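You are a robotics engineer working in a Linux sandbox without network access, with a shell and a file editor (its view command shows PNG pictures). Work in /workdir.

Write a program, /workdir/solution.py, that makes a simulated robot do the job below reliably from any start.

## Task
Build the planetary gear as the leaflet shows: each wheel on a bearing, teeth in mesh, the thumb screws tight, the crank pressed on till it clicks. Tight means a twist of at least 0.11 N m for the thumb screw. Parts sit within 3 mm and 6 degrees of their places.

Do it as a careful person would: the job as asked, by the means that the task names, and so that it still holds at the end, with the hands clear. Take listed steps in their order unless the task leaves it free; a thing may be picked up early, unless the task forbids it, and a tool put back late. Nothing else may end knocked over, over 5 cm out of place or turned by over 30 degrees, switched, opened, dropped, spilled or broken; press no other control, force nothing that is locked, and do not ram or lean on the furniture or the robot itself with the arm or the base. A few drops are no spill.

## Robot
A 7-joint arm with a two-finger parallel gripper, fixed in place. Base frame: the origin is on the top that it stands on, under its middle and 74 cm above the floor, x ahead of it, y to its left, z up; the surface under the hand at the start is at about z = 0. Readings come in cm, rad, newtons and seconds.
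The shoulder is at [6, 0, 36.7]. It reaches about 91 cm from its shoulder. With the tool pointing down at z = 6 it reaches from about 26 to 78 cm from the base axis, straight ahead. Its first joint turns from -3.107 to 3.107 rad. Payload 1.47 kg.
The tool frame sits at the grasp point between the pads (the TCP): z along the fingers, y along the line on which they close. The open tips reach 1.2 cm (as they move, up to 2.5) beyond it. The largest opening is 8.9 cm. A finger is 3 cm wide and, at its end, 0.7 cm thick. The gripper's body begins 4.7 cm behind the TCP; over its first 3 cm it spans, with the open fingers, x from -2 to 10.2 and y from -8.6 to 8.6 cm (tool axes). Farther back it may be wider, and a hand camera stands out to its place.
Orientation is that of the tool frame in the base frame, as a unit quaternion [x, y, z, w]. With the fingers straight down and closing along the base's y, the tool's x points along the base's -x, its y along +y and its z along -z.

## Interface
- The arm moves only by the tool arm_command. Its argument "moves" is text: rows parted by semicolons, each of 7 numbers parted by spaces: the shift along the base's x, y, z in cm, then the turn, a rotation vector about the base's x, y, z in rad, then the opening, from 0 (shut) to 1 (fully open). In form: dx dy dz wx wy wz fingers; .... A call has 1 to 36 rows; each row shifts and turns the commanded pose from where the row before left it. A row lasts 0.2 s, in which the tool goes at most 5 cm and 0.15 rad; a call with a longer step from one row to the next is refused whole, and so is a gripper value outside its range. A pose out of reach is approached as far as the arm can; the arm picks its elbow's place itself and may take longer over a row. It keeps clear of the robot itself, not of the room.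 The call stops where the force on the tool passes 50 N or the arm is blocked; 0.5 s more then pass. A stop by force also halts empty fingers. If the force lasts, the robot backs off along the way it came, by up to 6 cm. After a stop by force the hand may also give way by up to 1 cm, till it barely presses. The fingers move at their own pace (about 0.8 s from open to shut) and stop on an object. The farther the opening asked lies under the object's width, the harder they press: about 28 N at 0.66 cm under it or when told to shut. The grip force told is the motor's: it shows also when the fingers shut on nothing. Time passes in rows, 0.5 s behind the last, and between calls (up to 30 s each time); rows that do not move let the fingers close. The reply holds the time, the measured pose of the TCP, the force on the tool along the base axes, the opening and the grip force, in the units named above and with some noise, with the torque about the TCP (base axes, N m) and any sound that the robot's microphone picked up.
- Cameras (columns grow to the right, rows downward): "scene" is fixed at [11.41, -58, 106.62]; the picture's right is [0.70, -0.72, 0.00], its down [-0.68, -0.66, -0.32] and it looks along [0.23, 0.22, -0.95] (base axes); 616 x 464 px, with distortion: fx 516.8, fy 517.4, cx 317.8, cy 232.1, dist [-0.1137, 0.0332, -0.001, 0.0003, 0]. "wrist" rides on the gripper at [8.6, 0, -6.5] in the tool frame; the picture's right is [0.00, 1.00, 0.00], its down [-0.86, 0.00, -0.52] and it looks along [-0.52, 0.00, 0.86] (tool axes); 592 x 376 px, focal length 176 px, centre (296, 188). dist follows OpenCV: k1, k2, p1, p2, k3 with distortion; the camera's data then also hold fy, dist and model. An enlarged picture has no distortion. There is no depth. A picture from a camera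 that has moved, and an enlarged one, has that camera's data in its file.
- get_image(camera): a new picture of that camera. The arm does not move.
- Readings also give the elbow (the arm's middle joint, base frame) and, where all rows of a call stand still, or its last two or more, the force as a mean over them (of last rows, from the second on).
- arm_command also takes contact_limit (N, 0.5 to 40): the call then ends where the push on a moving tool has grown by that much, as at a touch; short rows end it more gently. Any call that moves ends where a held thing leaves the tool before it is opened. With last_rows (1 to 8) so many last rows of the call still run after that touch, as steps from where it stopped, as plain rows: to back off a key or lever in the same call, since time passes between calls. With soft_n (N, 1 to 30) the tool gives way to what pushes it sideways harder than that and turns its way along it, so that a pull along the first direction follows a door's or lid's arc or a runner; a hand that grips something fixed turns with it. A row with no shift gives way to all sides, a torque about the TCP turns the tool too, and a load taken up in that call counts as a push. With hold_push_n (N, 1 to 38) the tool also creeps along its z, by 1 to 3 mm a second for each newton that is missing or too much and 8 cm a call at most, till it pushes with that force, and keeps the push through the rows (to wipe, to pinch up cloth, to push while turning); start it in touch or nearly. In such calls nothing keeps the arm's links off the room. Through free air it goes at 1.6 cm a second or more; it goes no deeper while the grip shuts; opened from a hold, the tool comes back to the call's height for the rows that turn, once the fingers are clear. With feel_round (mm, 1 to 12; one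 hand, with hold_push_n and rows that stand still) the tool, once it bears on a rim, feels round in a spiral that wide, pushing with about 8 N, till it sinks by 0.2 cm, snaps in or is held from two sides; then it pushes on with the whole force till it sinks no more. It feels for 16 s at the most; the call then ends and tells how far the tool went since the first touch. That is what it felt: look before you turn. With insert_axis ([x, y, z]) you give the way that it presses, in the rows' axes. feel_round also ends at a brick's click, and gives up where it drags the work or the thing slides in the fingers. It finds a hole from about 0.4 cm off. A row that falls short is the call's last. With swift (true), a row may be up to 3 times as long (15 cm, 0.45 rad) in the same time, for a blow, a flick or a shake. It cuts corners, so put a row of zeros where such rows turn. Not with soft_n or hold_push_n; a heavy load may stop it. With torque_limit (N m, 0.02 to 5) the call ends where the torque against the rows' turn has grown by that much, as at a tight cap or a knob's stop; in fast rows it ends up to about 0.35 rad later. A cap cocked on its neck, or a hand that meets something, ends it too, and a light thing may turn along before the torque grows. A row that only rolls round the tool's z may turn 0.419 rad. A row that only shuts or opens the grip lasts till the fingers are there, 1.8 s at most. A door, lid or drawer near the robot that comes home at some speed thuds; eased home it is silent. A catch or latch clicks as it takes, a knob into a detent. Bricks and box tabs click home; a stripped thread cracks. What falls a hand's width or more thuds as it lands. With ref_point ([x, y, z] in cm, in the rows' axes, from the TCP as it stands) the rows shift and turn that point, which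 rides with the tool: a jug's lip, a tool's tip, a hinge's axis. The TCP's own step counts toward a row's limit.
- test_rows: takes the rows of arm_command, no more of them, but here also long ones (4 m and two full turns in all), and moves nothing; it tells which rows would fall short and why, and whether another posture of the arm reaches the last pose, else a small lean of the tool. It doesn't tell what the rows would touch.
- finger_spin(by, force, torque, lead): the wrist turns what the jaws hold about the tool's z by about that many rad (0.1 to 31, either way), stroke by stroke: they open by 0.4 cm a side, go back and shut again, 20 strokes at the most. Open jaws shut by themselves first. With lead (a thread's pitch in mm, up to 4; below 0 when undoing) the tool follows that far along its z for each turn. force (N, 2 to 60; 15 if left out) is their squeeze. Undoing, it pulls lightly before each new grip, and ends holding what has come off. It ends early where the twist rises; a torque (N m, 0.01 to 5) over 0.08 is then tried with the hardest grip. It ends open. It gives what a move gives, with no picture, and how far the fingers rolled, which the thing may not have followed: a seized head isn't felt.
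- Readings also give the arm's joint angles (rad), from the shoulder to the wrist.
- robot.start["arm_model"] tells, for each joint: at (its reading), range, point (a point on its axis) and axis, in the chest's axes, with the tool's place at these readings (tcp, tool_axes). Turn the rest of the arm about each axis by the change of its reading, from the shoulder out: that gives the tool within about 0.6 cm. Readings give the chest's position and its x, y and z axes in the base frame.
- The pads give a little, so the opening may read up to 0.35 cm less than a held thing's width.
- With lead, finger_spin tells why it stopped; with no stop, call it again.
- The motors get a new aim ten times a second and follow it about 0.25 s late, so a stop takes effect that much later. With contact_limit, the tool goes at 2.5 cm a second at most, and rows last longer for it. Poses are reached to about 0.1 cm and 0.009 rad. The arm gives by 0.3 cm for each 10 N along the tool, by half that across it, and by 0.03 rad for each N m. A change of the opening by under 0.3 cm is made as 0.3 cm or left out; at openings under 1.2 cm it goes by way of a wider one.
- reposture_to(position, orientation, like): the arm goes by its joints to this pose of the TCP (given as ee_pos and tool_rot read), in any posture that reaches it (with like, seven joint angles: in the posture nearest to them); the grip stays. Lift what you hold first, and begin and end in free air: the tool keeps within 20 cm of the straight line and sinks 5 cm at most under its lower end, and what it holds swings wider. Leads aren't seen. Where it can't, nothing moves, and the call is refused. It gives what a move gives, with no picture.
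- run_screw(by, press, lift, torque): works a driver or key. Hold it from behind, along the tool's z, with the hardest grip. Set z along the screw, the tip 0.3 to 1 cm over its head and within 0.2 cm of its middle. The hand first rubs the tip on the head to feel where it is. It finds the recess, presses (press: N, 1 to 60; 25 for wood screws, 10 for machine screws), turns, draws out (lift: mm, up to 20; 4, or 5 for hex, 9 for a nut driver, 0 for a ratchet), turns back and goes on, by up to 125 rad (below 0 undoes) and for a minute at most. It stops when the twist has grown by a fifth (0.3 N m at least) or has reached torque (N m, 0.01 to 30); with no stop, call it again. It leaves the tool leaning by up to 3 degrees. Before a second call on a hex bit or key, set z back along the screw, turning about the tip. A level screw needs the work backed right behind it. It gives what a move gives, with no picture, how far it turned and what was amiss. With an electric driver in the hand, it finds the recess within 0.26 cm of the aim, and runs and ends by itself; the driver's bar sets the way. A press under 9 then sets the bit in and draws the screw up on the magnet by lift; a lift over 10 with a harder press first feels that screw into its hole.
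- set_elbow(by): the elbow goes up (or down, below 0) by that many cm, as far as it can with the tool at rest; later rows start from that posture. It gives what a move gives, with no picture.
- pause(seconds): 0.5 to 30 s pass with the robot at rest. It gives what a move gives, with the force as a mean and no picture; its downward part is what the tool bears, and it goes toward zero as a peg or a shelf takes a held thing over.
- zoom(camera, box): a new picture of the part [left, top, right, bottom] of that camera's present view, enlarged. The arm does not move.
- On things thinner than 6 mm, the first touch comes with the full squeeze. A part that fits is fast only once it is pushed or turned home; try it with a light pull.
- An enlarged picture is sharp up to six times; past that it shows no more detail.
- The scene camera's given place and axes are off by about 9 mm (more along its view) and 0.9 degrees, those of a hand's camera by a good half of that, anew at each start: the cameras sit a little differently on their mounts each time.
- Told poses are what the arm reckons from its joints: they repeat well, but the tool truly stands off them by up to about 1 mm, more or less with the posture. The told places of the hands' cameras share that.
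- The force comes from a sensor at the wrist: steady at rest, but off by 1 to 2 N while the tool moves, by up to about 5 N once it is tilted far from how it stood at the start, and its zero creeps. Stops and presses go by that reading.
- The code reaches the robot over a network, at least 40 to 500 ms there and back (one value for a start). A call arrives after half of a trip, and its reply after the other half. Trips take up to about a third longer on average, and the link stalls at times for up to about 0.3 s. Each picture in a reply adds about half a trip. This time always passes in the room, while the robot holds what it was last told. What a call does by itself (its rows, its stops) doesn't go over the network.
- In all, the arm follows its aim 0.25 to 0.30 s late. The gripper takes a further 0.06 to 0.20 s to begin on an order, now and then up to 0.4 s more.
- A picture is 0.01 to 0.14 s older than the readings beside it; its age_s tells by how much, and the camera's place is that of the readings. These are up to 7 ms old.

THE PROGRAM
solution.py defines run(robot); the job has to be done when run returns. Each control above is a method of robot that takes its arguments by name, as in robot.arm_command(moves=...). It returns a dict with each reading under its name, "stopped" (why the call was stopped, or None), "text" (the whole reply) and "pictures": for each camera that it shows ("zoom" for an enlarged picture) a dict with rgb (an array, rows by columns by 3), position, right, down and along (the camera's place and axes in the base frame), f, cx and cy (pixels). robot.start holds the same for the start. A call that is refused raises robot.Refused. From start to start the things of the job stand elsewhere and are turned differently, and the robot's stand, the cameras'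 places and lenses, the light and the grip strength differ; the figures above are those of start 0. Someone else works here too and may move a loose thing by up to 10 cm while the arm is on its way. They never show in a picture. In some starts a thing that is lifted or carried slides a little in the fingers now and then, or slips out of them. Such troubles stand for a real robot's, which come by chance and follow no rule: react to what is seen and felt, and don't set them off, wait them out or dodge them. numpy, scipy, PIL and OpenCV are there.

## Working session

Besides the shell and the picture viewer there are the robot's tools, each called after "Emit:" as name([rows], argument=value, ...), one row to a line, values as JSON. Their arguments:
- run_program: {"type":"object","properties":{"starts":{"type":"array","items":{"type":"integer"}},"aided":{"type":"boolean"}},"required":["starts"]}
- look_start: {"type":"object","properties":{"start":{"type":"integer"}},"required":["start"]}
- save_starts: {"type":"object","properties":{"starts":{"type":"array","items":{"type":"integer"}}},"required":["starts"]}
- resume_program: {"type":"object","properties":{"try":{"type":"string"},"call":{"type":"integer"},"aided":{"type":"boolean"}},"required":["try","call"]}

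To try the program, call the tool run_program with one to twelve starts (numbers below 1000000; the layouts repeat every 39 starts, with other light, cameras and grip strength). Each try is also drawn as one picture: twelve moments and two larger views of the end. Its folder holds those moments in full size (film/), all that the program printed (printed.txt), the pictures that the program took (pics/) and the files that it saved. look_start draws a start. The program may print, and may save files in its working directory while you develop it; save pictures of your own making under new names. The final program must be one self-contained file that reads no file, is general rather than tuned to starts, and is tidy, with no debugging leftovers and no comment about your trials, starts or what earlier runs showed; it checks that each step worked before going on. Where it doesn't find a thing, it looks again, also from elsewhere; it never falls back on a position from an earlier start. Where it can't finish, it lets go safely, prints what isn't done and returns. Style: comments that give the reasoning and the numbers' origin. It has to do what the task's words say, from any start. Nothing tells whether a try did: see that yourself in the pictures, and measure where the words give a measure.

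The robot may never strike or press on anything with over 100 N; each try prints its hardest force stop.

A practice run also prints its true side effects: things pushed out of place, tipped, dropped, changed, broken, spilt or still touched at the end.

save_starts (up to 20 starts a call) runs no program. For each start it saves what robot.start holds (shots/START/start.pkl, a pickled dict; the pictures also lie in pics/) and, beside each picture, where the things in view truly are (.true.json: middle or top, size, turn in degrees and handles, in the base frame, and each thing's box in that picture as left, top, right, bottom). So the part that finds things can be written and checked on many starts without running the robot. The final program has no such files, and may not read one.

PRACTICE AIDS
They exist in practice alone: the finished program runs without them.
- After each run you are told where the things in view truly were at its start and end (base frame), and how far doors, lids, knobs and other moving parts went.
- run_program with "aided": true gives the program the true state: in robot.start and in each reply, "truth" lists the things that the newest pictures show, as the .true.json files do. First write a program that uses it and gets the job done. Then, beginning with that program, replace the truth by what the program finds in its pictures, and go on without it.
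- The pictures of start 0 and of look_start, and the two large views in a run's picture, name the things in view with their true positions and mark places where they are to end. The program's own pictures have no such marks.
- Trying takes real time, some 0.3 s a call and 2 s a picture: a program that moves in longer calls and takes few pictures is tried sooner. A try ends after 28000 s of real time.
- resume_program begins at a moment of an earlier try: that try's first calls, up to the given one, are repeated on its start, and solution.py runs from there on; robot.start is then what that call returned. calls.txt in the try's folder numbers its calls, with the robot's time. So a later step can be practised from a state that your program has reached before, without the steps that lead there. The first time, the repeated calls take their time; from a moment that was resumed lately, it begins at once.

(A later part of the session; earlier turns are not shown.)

```bash
cd /workdir && for s in 51 45 2 0 4 8 10 13 15 17 19; do echo "== $s"; sed 's/  */ /g; s/\[ /[/g; s/ \]/]/g' runs/017_start$s/log.txt | awk '/^# CHECKPOINT 13/{p=1} /^# CHECKPOINT 16/{p=0} p&&/^# picked/{printf "\n pick %s",$4} p&&/^# fit/{f=$5" "$6" "$7" "$8" "$10} p&&/^# locate/{l=$3" "$4" "$5" "$6" r"$7" sh"$8; if(t){printf " | next loc %s",l; t=0}} p&&/^# tap/{if(!t)printf " fit %s loc %s taps:",f,l; t=1; printf " %s/%s",$8,$11} p&&/^# TROUBLE/{printf " %s",$0}' ; echo; done | cut -c1-420
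```

```text
== 51

 pick 1.83 fit 0.52 [0. 0.07 -0.03 0.04 loc 669 [-0.03 0.01 -0.03] r0.0 sh0.74 taps: 0.57/-0.2] | next loc 679 [-0.02 0.04 -0.01] r0.0 sh0.92
 pick 1.8 fit 0.54 [0.01 -0.13 0.01 0.04 loc 710 [0.02 -0.08 -0.02] r0.0 sh0.63 taps: 0.19/-0.2] 0.61/0.6] | next loc 724 [-0.11 0.02 0.01] r-0.0 sh0.89
 pick 1.8
 pick 1.8 fit 0.84 [0.01 0.04 -0.11 -0.04 loc 772 [0.04 0.01 0.01] r0.0 sh0.79 taps: 0.05/0.2] 0.07/0.2] 0.65/0.2] | next loc 788 [-0.04 -0.01 0.01] r0.0 sh0.76
== 45

 pick 1.82
 pick 1.85 # TROUBLE the screw has slipped out of the fingers
 pick 1.82
 pick 1.85 fit 0.45 [0. -0. -0.01 0.05 loc 751 [-0.04 -0.07 0.01] r0.0 sh0.79 taps: 0.62/0.] | next loc 763 [0. 0.09 -0.02] r0.0 sh0.93 # TROUBLE the screw has got away from the fingers
 pick 1.85 fit 0.63 [0.01 0.03 -0.07 -0.06 loc 829 [0.04 -0.05 -0.01] r-0.0 sh0.7 taps: -0.05/-0.3] -0.14/-0.3] -0.05/-0.3] -0.05/-0.2] -0.04/-0.3] -0.03/-0.2] -0.02/-0.3] -0.13/-0.2] 0.14/-0.2] -0.15/-0.2] -0.15/-0.2] -0.04/-0.2] -0.03/-0.2] -0.12/-0.3] -0.13/-0.2] -0.14/-0.1] -0.14/-0.4] -0.04/-0.4] -0.02/-0.2] -0.11/-0.2] -0.13/-0.2] -0.15/-0.2] -0.13/-0.4] -0.14/-0.3] -0.02/-0.3] -0.21/-0.2] -0.22/-0.3] -0.11/-0.
== 2

 pick 1.85
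 pick 1.81 fit 0.7 [0. 0.04 -0.03 -0.01 loc 664 [-0.02 0.01 0.03] r-0.0 sh0.76 taps: 0.59/-0.3] | next loc 676 [-0.01 0.07 -0.01] r0.01 sh0.9
 pick 2.48
 pick 1.85 fit 0.7 [0.01 0.02 -0.23 -0.01 loc 730 [-0.05 -0.02 -0.02] r0.0 sh0.79 taps: 0.63/0.6] | next loc 742 [0.03 -0. -0.02] r0.0 sh0.88
 pick 1.85
 pick 1.85 fit 0.74 [0. 0.01 -0.04 -0.02 loc 792 [-0.04 0.01 0.04] r-0.0 sh0.78 taps: 0.04/0.] 0.01/-0.1] 0.56/0.] | next loc 807 [0.01 0.03 0.01] r0.0 sh0.81
== 0

 pick 1.8
 pick 1.83 fit 0.53 [-0. -0.04 -0.18 0.17 loc 669 [-0.04 0.04 -0.06] r0.0 sh0.72 taps: 0.22/0.2] 0.25/0.] 0.17/-0.1] 0.24/0.] 0.26/0.] 0.14/-0.2] 0.24/-0.2] 0.29/-0.1] 0.16/-0.2] 0.23/-0.2] 0.84/0.] | next loc 699 [0.09 0.13 0.02] r-0.01 sh0.64
 pick 1.83 fit 0.7 [0. 0.04 -0.02 -0.02 loc 730 [0.03 -0.02 0.06] r0.0 sh0.72 taps: 0.53/-1.4] | next loc 746 [-0.05 0.05 0.01] r-0.01 sh0.77
 pick 1.8 fit 0.82 [0.01 0.06 -0.26 -0.01 loc 779 [0.01 0.01 -0.01] r0.0 sh0.62 taps: 0.04/0.1] 0.06/-0.1] 0.6/-0.1] | next loc 793 [-0.04 0.03 -0.01] r0.0 sh0.81
== 4

 pick 1.85 fit 0.75 [0.01 -0.07 -0.32 -0. loc 702 [0.05 -0.01 0.01] r0.0 sh0.59 taps: 0.63/0.1] | next loc 714 [-0.07 0.03 0.03] r0.0 sh0.76 # TROUBLE the screw has got away from the fingers
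 pick 1.85 fit 0.54 [-0. 0.01 -0.16 0. loc 787 [0.02 -0.13 0.04] r-0.0 sh0.49 taps: 0.12/0.] 0.09/-0.2] 0.74/-0.3] | next loc 803 [-0.04 0.13 -0.02] r0.01 sh0.66
 pick 1.85 fit 0.78 [0. -0. -0.13 -0.01 loc 892 [0.05 -0.04 -0.02] r0.0 sh0.73 taps: -0.01/-0.3] 0.6/-0.2] | next loc 906 [-0. 0.02 0.] r0.0 sh0.81
== 8

 pick 1.85 fit 0.64 [0.01 0.01 -0.11 -0.01 loc 614 [-0. 0.03 -0.01] r-0.0 sh0.81 taps: 0.57/0.4] | next loc 626 [-0.02 0.04 -0.] r0.0 sh0.93
 pick 1.8 # TROUBLE the screw has shifted in the fingers past measuring
 pick 1.85 fit 0.76 [0. 0.06 -0.03 -0.02 loc 678 [0.01 0.01 -0.] r0.0 sh0.79 taps: 0.13/-0.1] -0.0/0.1] 0.55/0.4] | next loc 693 [-0.05 -0. 0.] r0.0 sh0.88
 pick 1.8
 pick 1.85 fit 0.66 [0. 0.02 -0.17 -0.03 loc 740 [-0.02 0.06 -0.02] r0.0 sh0.75 taps: 0.1/-0.2] 0.12/-0.1] 0.67/-0.1] | next loc 754 [0. -0.03 0.] r0.0 sh0.76
== 10

 pick 1.84 fit 0.7 [0. 0.02 -0.12 -0.01 loc 644 [-0. 0.03 -0.03] r0.0 sh0.83 taps: 0.55/0.6] | next loc 654 [-0.06 0.06 -0.04] r0.0 sh0.89
 pick 1.4 # TROUBLE the fingers closed to 1.4 cm on the screw
 pick 2.51
 pick 1.84 fit 0.81 [-0. 0.04 -0.2 -0.02 loc 730 [0.05 0.03 0.04] r0.0 sh0.75 taps: 0.16/0.1] 0.14/0.] 0.14/-0.1] 0.73/0.1] | next loc 748 [-0.02 -0.01 -0.] r-0.0 sh0.92
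 pick 1.84 # TROUBLE the screw has slipped out of the fingers
== 13

 pick 1.83 fit 0.53 [0.01 -0.03 -0.07 0.01 loc 657 [0.01 0. -0.03] r0.0 sh0.72 taps: 0.61/0.5] | next loc 668 [-0.08 0.08 0.] r0.0 sh0.82
 pick 1.81
 pick 1.83 fit 0.86 [0.01 0.09 -0.25 -0.01 loc 715 [0.02 -0.07 -0.01] r-0.0 sh0.74 taps: 0.02/-0.3] 0.59/0.2] | next loc 727 [0.01 -0.01 0.01] r0.0 sh0.82
 pick 1.81
 pick 1.83 fit 0.64 [-0. -0.04 -0.15 -0.03 loc 783 [0.03 -0.03 -0.03] r0.0 sh0.72 taps: 0.21/0.] 0.07/0.3] 0.64/0.2] | next loc 799 [-0.07 0.06 0.02] r0.0 sh0.8
== 15

 pick 1.8
 pick 1.84 fit 0.77 [0. 0.05 -0.13 -0.02 loc 613 [-0.01 -0.01 0.04] r0.0 sh0.71 taps: 0.61/0.4] | next loc 625 [0.04 0.06 -0.] r-0.0 sh0.84
 pick 1.8
 pick 1.84 fit 0.68 [0.01 0.04 -0.07 -0.01 loc 679 [-1.15 -1.03 0.03] r-0.16 sh0.63 taps: 0.05/-0.1] 0.04/-0.1] 0.6/-0.5] | next loc 693 [-0.01 0.06 -0.03] r0.01 sh0.91
 pick 1.44 # TROUBLE the fingers closed to 1.4 cm on the screw # TROUBLE the fingers cannot get at the screw # TROUBLE the fingers cannot get at the screw # TROUBLE the fingers cannot get at the screw # TROUBLE the fingers cannot get at the screw # TROUBLE the fingers cannot get at the screw # TROUBLE the fingers cannot get at the screw # TROUBLE the fingers cannot get at the screw
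== 17

 pick 1.85 fit 0.58 [0. 0.01 -0.04 -0.01 loc 719 [0.06 -0.05 0.03] r0.0 sh0.78 taps: 0.59/-0.3] | next loc 730 [-0.05 0.04 -0.05] r-0.0 sh0.88 # TROUBLE the screw has got away from the fingers
 pick 1.8 fit 0.72 [0. 0.06 -0.05 -0.06 loc 780 [0.01 0.01 0.01] r-0.0 sh0.68 taps: -0.04/0.] -0.03/-0.3] -0.06/0.] 0.0/-0.2] -0.04/-0.3] -0.01/-0.3] -0.03/-0.5] -0.11/-0.3] 0.42/-0.2] -0.02/-0.3] -0.11/-0.5] 0.58/0.3] | next loc 816 [-0.11 -0.01 -0.04] r-0.0 sh0.82
 pick 1.85 fit 0.72 [-0. -0.04 -0.18 0.01 loc 841 [0.06 0.05 0.01] r-0.01 sh0.7 taps: 0.66/0.1] | next loc 851 [0.02 0.02 -0.] r0.0 sh0.75
== 19

 pick 1.8
 pick 1.84 fit 0.65 [0.01 0.08 -0.02 -0.03 loc 714 [0.02 0.01 -0.01] r0.0 sh0.76 taps: -0.03/-0.3] -0.02/0.] 0.59/0.7] | next loc 730 [-0.09 0.07 0.01] r0.01 sh0.71
 pick 1.8
 pick 1.8 fit 0.61 [-0. 0.05 -0.2 -0.01 loc 780 [-0.03 -0.03 -0.05] r0.0 sh0.82 taps: 0.7/-0.2] | next loc 790 [0.02 0.01 0.02] r0.0 sh0.88
 pick 1.84 fit 0.62 [-0. 0.05 -0.14 0. loc 821 [-0.01 -0.01 0.] r0.0 sh0.73 taps: 0.71/0.3] | next loc 832 [-0.01 0.03 -0.01] r0.0 sh0.77
```

```bash
cd /workdir; wc -l src/*.py dev/*.py; ls
```

```text
   109 src/10_head.py
   101 src/20_kit.py
   238 src/30_arm.py
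   177 src/40_view.py
    88 src/45_findkit.py
   134 src/46_survey.py
   277 src/47_measure.py
    76 src/50_map.py
   118 src/55_grasps.py
   254 src/60_job.py
   167 src/70_handle.py
   130 src/72_fetch.py
   177 src/75_fit.py
   181 src/80_build.py
    12 src/90_run.py
    20 dev/a1.py
    43 dev/cal0.py
    10 dev/cp.py
    25 dev/e1.py
    30 dev/e2.py
    20 dev/e3.py
    26 dev/e4.py
    26 dev/e5.py
    32 dev/e6.py
    14 dev/e7.py
    10 dev/e8.py
    23 dev/e9.py
     7 dev/ed.py
   102 dev/fake.py
    31 dev/geo1.py
    26 dev/geo2.py
    18 dev/geo3.py
    17 dev/geo4.py
    76 dev/hooks.py
    37 dev/kin.py
    23 dev/off.py
    38 dev/shapefit.py
    10 dev/t_fit.py
    14 dev/t_head.py
    17 dev/t_hold.py
    13 dev/t_kit.py
    17 dev/t_meas.py
    15 dev/t_survey.py
    49 dev/tools.py
    39 dev/xlib.py
    20 dev/xp.py
  3087 total
__pycache__
build.sh
dev
mont.py
pics
runs
shots
sol.py
solution.py
src
src_v016
src_v017
start0
v
```

```bash
cd /workdir; cat src/10_head.py src/20_kit.py src/30_arm.py
```

```text
"""Builds the planetary gear of the leaflet from its loose parts.

Lengths are in cm, angles in rad, forces in N. A pose is a 4 x 4 matrix in the base frame.
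The sizes of the kit and of the hand were measured in enlarged pictures; where things lie
is always taken from the pictures of the present run.
"""
import collections
import functools
import itertools

import cv2
import numpy as np
from scipy.optimize import least_squares, minimize
from scipy.spatial import ConvexHull
from scipy.spatial.transform import Rotation

X, Y, Z = np.eye(3)
PI = np.pi
inv = np.linalg.inv
norm = np.linalg.norm
rad = np.radians


class Trouble(Exception):
    """A step did not work; the message says what was seen or felt."""


class Hopeless(Trouble):
    """A trouble that another try would not mend."""


def note(*items):
    pass


# ---------------------------------------------------------------- poses

def shift(*offset):
    T = np.eye(4)
    T[:3, 3] = np.ravel(offset)
    return T


def turn(vector):
    T = np.eye(4)
    T[:3, :3] = cv2.Rodrigues(np.asarray(vector, float))[0]
    return T


def twist(six):
    """A small move given as three shifts and a rotation vector."""
    return shift(six[:3]) @ turn(six[3:6])


def about(point, vector):
    return shift(point) @ turn(vector) @ shift(-np.asarray(point))


def apply(T, points):
    return np.asarray(points, float) @ T[:3, :3].T + T[:3, 3]


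def rotvec(T):
    return Rotation.from_matrix(T[:3, :3]).as_rotvec()


def first(items):
    return items[0]


def second(items):
    return items[1]


def unit(v):
    return v / max(norm(v), 1e-9)


def wrap(angle, period=2 * PI):
    return (angle + period / 2) % period - period / 2


def heading(v):
    return np.arctan2(v[1], v[0])


def polar(radius, angle, z=0.0):
    angle = np.asarray(angle, float)
    return np.stack([radius * np.cos(angle), radius * np.sin(angle), z + 0 * angle], -1)


def angles(n, period=2 * PI):
    return np.arange(n) * period / n


def slant(T):
    """Angle between the z axis of a pose and the vertical."""
    return np.arccos(np.clip(T[2, 2], -1, 1))


def swing(a, b):
    """Rotation vector of the shortest turn from direction a to direction b."""
    axis = np.cross(a, b)
    return unit(axis) * np.arctan2(norm(axis), np.dot(a, b))


DOWN = turn(PI * Y)  # the tool with its fingers straight down


# ---------------------------------------------------------------- the kit
# Kit frame: origin on the table under the centre pin, x along the mat towards the screw
# rack, y towards the single planet pin and the leaflets.

MAT = (-31.0, 31.0, -20.0, 13.0)       # x from, x to, y from, y to
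MAT_TOP = 0.8
TABLE_EDGE = -24.0
PLATE, PLATE_TOP = (-7.5, 7.5, -7.5, 7.5), 2.8
TRACK_RADII, TRACK_TOP = (5.8, 6.4), 3.0   # the white track that carries the ring gear
PIN_ANGLES = rad([90, 210, 330])
PINS = polar(3.6, PIN_ANGLES)          # pitch radii of sun and planet: 2 x 12 teeth x 3 mm / 2
PIN_TOP, PIN_HOLE = 6.64, 0.25
CENTRE_PIN_TOP = 6.1
COLLAR_TOP = 3.05                      # the bearings rest on a collar round each pin
BEARING_PEGS = [(x, -15.0) for x in (-27.5, -22.0, -16.5, -11.0)]
SPACER_PEGS = [(x, -6.0) for x in (15.0, 20.0, 25.0)]
RACK = (13.5, 26.5, -13.9, -12.1)
RACK_SOCKETS = [(x, -13.0) for x in (15.0, 20.0, 25.0)]
RACK_TOP, RACK_BOSS = 1.94, 0.6        # height and radius of a socket
LABEL = (-29.9, -19.7, -19.5, -17.9)
# The plate under the robot, in the base frame: from and to along x, y and z.
STAND = ((-15, 15), (-13.5, 23), (0, 10.5))


def prism(outline, low, high):
    outline = np.asarray(outline, float)[:, :2]
    return np.vstack([np.c_[outline, np.full(len(outline), z)] for z in (low, high)])


def cylinder(radius, low, high, centre=(0, 0), sides=32):
    return prism(polar(radius, angles(sides))[:, :2] + np.asarray(centre)[:2], low, high)


def turned(profile, centre=(0, 0)):
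    """A convex body of revolution from its (radius, height) corners."""
    return np.vstack([polar(radius, angles(32), z) + (*centre, 0) for radius, z in profile])


def block(box, low, high):
    x0, x1, y0, y1 = box
    return prism([(x0, y0), (x1, y0), (x1, y1), (x0, y1)], low, high)


def edges_of(box, low, high):
    x0, x1, y0, y1 = box
    return [block(side, low, high) for side in ((x0, x1, y0, y0), (x0, x1, y1, y1), (x0, x0, y0, y1), (x1, x1, y0, y1))]


def inside(box, points, margin=0.0):
    x, y = points[..., 0], points[..., 1]
    return ((x > box[0] - margin) & (x < box[1] + margin)
            & (y > box[2] - margin) & (y < box[3] + margin))


def wheel():
    """A 12-tooth wheel with a tooth along x; the teeth end in roofs that guide them into mesh."""
    flank = [(1.4, 0.23), (1.7, 0.26), (1.9, 0.21), (2.1, 0.06)]
    tooth = np.vstack([prism(flank + [(r, -w) for r, w in flank], 0.25, 1.15),
                       block((1.4, 2.08, -0.03, 0.03), 0, 1.4)])
    return [cylinder(1.48, 0, 1.4)] + [apply(turn(a * Z), tooth) for a in angles(12)]


def spoke(length, half_width, low, high):
    return np.vstack([block((0, length, -half_width, half_width), low, high),
                      cylinder(half_width, low, high, (length, 0))])


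# Each part is a union of convex pieces, in a frame at the middle of its underside, z up.
SHAPES = {
    "bearing": [cylinder(1.1, 0, 0.7)],
    "planet": wheel(),
    "sun": wheel() + [cylinder(1.0, 1.4, 5.35), turned([(0.71, 5.35), (0.71, 6.36), (0.6, 6.6)])],
    "ring": [cylinder(6.56, 0, 1.6, sides=72)],
    "spacer": [turned([(0.61, 0), (0.655, 0.04), (0.655, 2.17), (0.61, 2.21)])],
    "carrier": [cylinder(1.83, 0.03, 0.77)] + [apply(turn(a * Z), spoke(3.6, 1.03, 0.03, 0.77))
                                               for a in angles(3)],
    "screw": [cylinder(0.22, 0, 1.25), cylinder(0.6, 1.25, 1.5), cylinder(0.95, 1.5, 2.52)],
    "crank": [turned([(1.17, 0), (1.3, 0.14), (1.3, 1.13), (1.17, 1.27)]),
              np.vstack([block((0, 4.95, -0.69, 0.69), 0.14, 1.13), block((0, 4.95, -0.55, 0.55), 0, 1.27)]),
              turned([(0.74, 0), (0.88, 0.14), (0.88, 1.13), (0.74, 1.27)], (4.95, 0))],
}
# The crank's knob is black, so it is no part of the green outline.
KNOB = [cylinder(0.47, 1.27, 1.55, (4.95, 0)),
        turned([(0.47, 1.55), (0.76, 1.95), (0.76, 3.84), (0.58, 4.12)], (4.95, 0))]
RING_WALL = (5.1, 6.55)                    # from the tips of its teeth to its outside
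SOLIDS = dict(SHAPES, crank=SHAPES["crank"] + KNOB, ring=[
    prism([polar(r, a + s * PI / 36) for r in RING_WALL for s in (-1, 1)], 0, 1.6) for a in angles(36)])
SOLIDS["base"] = ([block(PLATE, MAT_TOP, PLATE_TOP), cylinder(0.42, PLATE_TOP, CENTRE_PIN_TOP)]
                  + [cylinder(0.42, PLATE_TOP, PIN_TOP, pin) for pin in PINS]
                  + [apply(turn(a * Z), block((*TRACK_RADII, -0.6, 0.6), PLATE_TOP, TRACK_TOP)) for a in angles(36)])
PLANET_BORE, PLANET_POCKET = 0.73, 1.1     # radii of the hole in its top and in its underside
SHAFT = [cylinder(1.0, 3.9, 5.35), SHAPES["sun"][-1]]   # what shows of the sun above the carrier
SCREW_TOP, SCREW_RIM = 2.52, 0.925         # the rim runs midway through the knurl
LEAD_IN, THREAD = 0.58, 0.52               # a screw sinks so far into its pin, then turns down so far
PITCH = 0.8                                # in mm
SEAL = (0.605, 0.914)                      # radii of the dark ring on a bearing's face
# Hue of the coloured parts in degrees, and how far it may be off.
HUES = {"planet": (44, 11), "sun": (356, 14), "ring": (221, 25), "spacer": (40, 15),
        "carrier": (20, 11), "crank": (130, 30)}


# ---------------------------------------------------------------- the hand and the arm

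FULL_OPENING = 8.88
PAD_HALF, PAD_CORNER = 1.5, 0.1
# The hand camera as it is meant to sit: place in the tool frame; right, down and along.
CAMERA = shift(8.63, 0, -6.44) @ turn(-0.5439 * Y) @ turn(PI / 2 * Z)


def tip_reach(opening):
    """How far the finger tips lie beyond the TCP: they swing on links of 6.3 cm."""
    return 2.5 - 6.3 + np.sqrt(6.3 ** 2 - (opening / 2 - 0.6) ** 2)


def box_points(x, y, z, spacing):
    axes = [np.linspace(a, b, int(abs(b - a) / spacing) + 2) for a, b in (x, y, z)]
    grid = np.stack(np.meshgrid(*axes, indexing="ij"), -1)
    shell = np.ones(grid.shape[:3], bool)
    shell[1:-1, 1:-1, 1:-1] = False
    return grid[shell]


@functools.lru_cache(maxsize=None)
def finger_pieces(opening):
    """Points on the pad, its backing and its link, for both fingers, in the tool frame."""
    y, tip = opening / 2, tip_reach(opening)
    pad = box_points((-PAD_HALF, PAD_HALF), (y, y + 0.75), (tip - 3.9, tip), 0.4)
    centre = np.c_[np.sign(pad[:, 0]) * (PAD_HALF - PAD_CORNER), pad[:, 1],
                   np.full(len(pad), tip - PAD_CORNER)]
    corner = (abs(pad[:, 0]) > PAD_HALF - PAD_CORNER) & (pad[:, 2] > tip - PAD_CORNER)
    out = (pad - centre)[corner]
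    pad[corner] = centre[corner] + out * np.minimum(1, PAD_CORNER / norm(out, axis=1))[:, None]
    backing = box_points((-0.95, 0.95), (y + 0.75, y + 1.4), (tip - 4.9, tip - 1.05), 0.5)
    elbow = [np.interp(opening, (0, 4.4, FULL_OPENING), v) for v in ((5, 7, 8.4), (-3.7, -4.9, -6.9))]
    link = np.vstack([np.linspace((x, y + 1.5, tip - 4.1), (x, *elbow), 10) for x in (-0.8, 0, 0.8)])
    return [piece * [1, side, 1] for side in (1, -1) for piece in (pad, backing, link)]


@functools.lru_cache(maxsize=None)
def hand_points(opening):
    """Points on the fingers, and on the rest of the hand, in the tool frame."""
    body = np.vstack([box_points((-2.3, 2.3), (-5.1, 5.1), (-8, -4.6), 1.5),
                      box_points((-3.8, 3.8), (-5.1, 5.1), (-25, -9), 2.5),
                      box_points((6.7, 10.3), (-1.6, 1.6), (-9.2, -5.2), 1.5),
                      box_points((-5.9, -3.5), (-2.2, 2.2), (-12, -7.7), 1.5)])
    return np.vstack(finger_pieces(opening)), body


class Kinematics:
    """The arm's joints, from robot.start["arm_model"]."""

    def __init__(self, start):
        model = start["arm_model"]
        self.at = np.array(model["at"])
        self.range = np.array(model["range"])
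        self.points = np.array(model["point"]) + start["chest position"]
        self.axes = np.array([unit(np.array(a, float)) for a in model["axis"]])
        self.tool = told_pose(start)
        self.shoulder = self.points[0]
        self.hand_length = abs((self.tool[:3, 3] - self.points[5]) @ self.tool[:3, 2])

    def forward(self, q):
        """The tool's pose, and a point and the axis of each joint."""
        R, t = np.eye(3), np.zeros(3)
        points, axes = np.empty((7, 3)), np.empty((7, 3))
        for i in range(7):
            points[i], axes[i] = R @ self.points[i] + t, R @ self.axes[i]
            R = R @ cv2.Rodrigues(self.axes[i] * (q[i] - self.at[i]))[0]
            t = points[i] - R @ self.points[i]
        T = shift(t)
        T[:3, :3] = R
        return T @ self.tool, points, axes

    def inverse(self, T):
        """Joint angles with the elbow straight up and some room to every limit, or None."""
        wrist = T[:3, 3] - self.hand_length * T[:3, 2] - self.shoulder
        if norm(wrist) > 72.5:   # upper arm, forearm and wrist offset in line
            return None
        q = np.array([heading(wrist), 0.6, 0, 1.8, 0, 0.8, 0])
        D = inv(self.forward(q)[0]) @ T
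        q[6] = np.arctan2(D[1, 0] - D[0, 1], D[0, 0] + D[1, 1])
        free = [0, 1, 3, 4, 5, 6]
        for tolerance in np.geomspace(0.02, 0.5, 40):   # with the wrist straight it converges slowly
            now, points, axes = self.forward(q)
            spin = cv2.Rodrigues(T[:3, :3] @ now[:3, :3].T)[0].ravel()
            error = np.r_[T[:3, 3] - now[:3, 3], 25 * spin]
            if norm(error) < tolerance:
                q[[4, 6]] = wrap(q[[4, 6]])
                spare = np.minimum(q - self.range[:, 0], self.range[:, 1] - q).min()
                # Under 0.5 rad at the elbow the arm is all but stretched and cannot correct.
                return q if spare > 0.06 and q[3] > 0.5 else None
            J = np.r_[np.cross(axes, now[:3, 3] - points).T, 25 * axes.T][:, free]
            step = J.T @ np.linalg.solve(J @ J.T + np.eye(6), error)
            q[free] += step * min(1, 0.4 / abs(step).max())
        return None

    def link_points(self, q):
        """Points on the underside of the forearm and the wrist, which are 5.5 cm in radius."""
        _, p, _ = self.forward(q)
        spine = np.vstack([np.linspace(p[3], p[4], 8), np.linspace(p[5], p[6], 3)])
        around = np.vstack([polar(5.5, angles(8), -2), [[0, 0, -5.5]]])
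        return (spine[:, None] + around).reshape(-1, 3)


def told_pose(reply):
    T = shift(reply["ee_pos"])
    T[:3, :3] = Rotation.from_quat(reply["tool_rot"]).as_matrix()
    return T


LET_SLIP = "left the tool"   # in the robot's words for a stop


class Arm:
    """The robot's controls, in poses and widths."""

    def __init__(self, robot):
        self.robot = robot
        self.reply = robot.start
        self.kin = Kinematics(robot.start)
        self.asked = FULL_OPENING
        self.bias = np.zeros(6)       # what the camera's told place adds to the tool's
        self.mount = np.zeros(6)      # how the camera truly sits on its told place
        self.gains = np.ones(3)       # white balance of the hand camera
        self.clicks = 0               # how many the microphone has picked up

    @property
    def pose(self):
        T = told_pose(self.reply)
        return shift(self.bias[:3]) @ about(T[:3, 3], self.bias[3:]) @ T

    @property
    def position(self):
        return self.pose[:3, 3]

    @property
    def joints(self):
        return np.array(self.reply["joint angles"])

    @property
    def opening(self):
        return self.reply["opening"]

    @property
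    def force(self):
        return np.array(self.reply["contact_force"])

    def rows(self, steps, **options):
        """Runs steps of (shift, rotation vector); returns why the arm stopped, or None."""
        fingers = float(np.clip(self.asked / FULL_OPENING, 0, 1))
        for at in range(0, len(steps), 36):
            text = ";".join(" ".join(f"{v:.4f}" for v in (*step, fingers))
                            for step in steps[at:at + 36])
            self.reply = self.robot.arm_command(moves=text, **options)
            self.clicks += any(sound in str(self.reply.get("heard")) for sound in ("click", "snap"))
            if self.reply["stopped"]:
                return self.reply["stopped"]
        return None

    def follow(self, poses, stride=4.5, **options):
        """Goes through the poses, `stride` cm and 0.14 rad a row at most."""
        steps, last = [], self.pose
        for T in poses:
            move, spin = T[:3, 3] - last[:3, 3], rotvec(T @ inv(last))
            count = int(max(norm(move) / stride, norm(spin) / 0.14)) + 1
            steps += [np.r_[move, spin] / count] * count
            last = T
        return self.rows(steps, **options)

    def move(self, T, stride=3.0):
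        stopped = self.follow([T], stride)
        if stopped and LET_SLIP in stopped and self.asked > 0:   # open fingers left what they pressed on
            stopped = self.follow([T], stride)
        if stopped:
            raise Trouble(f"a move was stopped: {stopped}")

    def settle(self, T):
        """Goes to T and takes out what is left of the error; the joints stick within 0.6 mm."""
        for _ in range(3):
            self.move(T)
            if norm(T[:3, 3] - self.position) < 0.07 and norm(rotvec(T @ inv(self.pose))) < 0.008:
                break

    def probe(self, T, limit, stride=0.4):
        """Goes to T slowly, till the push grows by `limit`; tells whether it touched."""
        return bool(self.follow([T], stride, contact_limit=limit))

    def lift(self, by, stride=1.5):
        self.move(shift(0, 0, by) @ self.pose, stride)

    def grip(self, width):
        if width != self.asked:
            self.asked = width
            self.rows([np.zeros(6)])

    def rest(self):
        self.rows([np.zeros(6)] * 2)

    def spin(self, **options):
        """Turns what is between the jaws, stroke by stroke; returns why it stopped, or ''."""
        self.reply = self.robot.finger_spin(**options)
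        self.asked = self.opening
        return self.reply["stopped"] or ""

    def reposture(self, T, q):
        """Goes to T by the joints, in the posture nearest to q; tells whether there was a way."""
        told = about(T[:3, 3], -self.bias[3:]) @ T
        try:
            self.reply = self.robot.reposture_to(
                position=(told[:3, 3] - self.bias[:3]).tolist(),
                orientation=Rotation.from_matrix(told[:3, :3]).as_quat().tolist(), like=q.tolist())
        except self.robot.Refused:
            return False
        return True

    def camera(self, T=None):
        """A view without a picture: what the hand camera would see with the tool at T."""
        lens = dict(self.robot.start["pictures"]["wrist"])
        told = (self.pose if T is None else T) @ CAMERA
        lens.update(right=told[:3, 0], down=told[:3, 1], along=told[:3, 2], position=told[:3, 3])
        return View(lens, self.mount)

    def fingers_in(self, view):
        return silhouette(view, self.pose, finger_pieces(round(self.opening, 1)))

    def zoom(self, box):
        picture = self.robot.zoom(camera="wrist", box=[int(round(v)) for v in box])["pictures"]["zoom"]
        return View(picture, self.mount, self.gains)

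    def look(self, points):
        """An enlarged picture that holds the points; six times is the most that is sharp."""
        wide = self.camera()
        pixels = wide.project(points)
        low, high = pixels.min(0), pixels.max(0)
        size = wide.size * np.clip(((high - low + 4) / wide.size).max(), 1 / 6, 1)
        middle = np.clip((low + high) / 2, size / 2, wide.size - size / 2)
        return self.zoom(np.r_[middle - size / 2, middle + size / 2])
```

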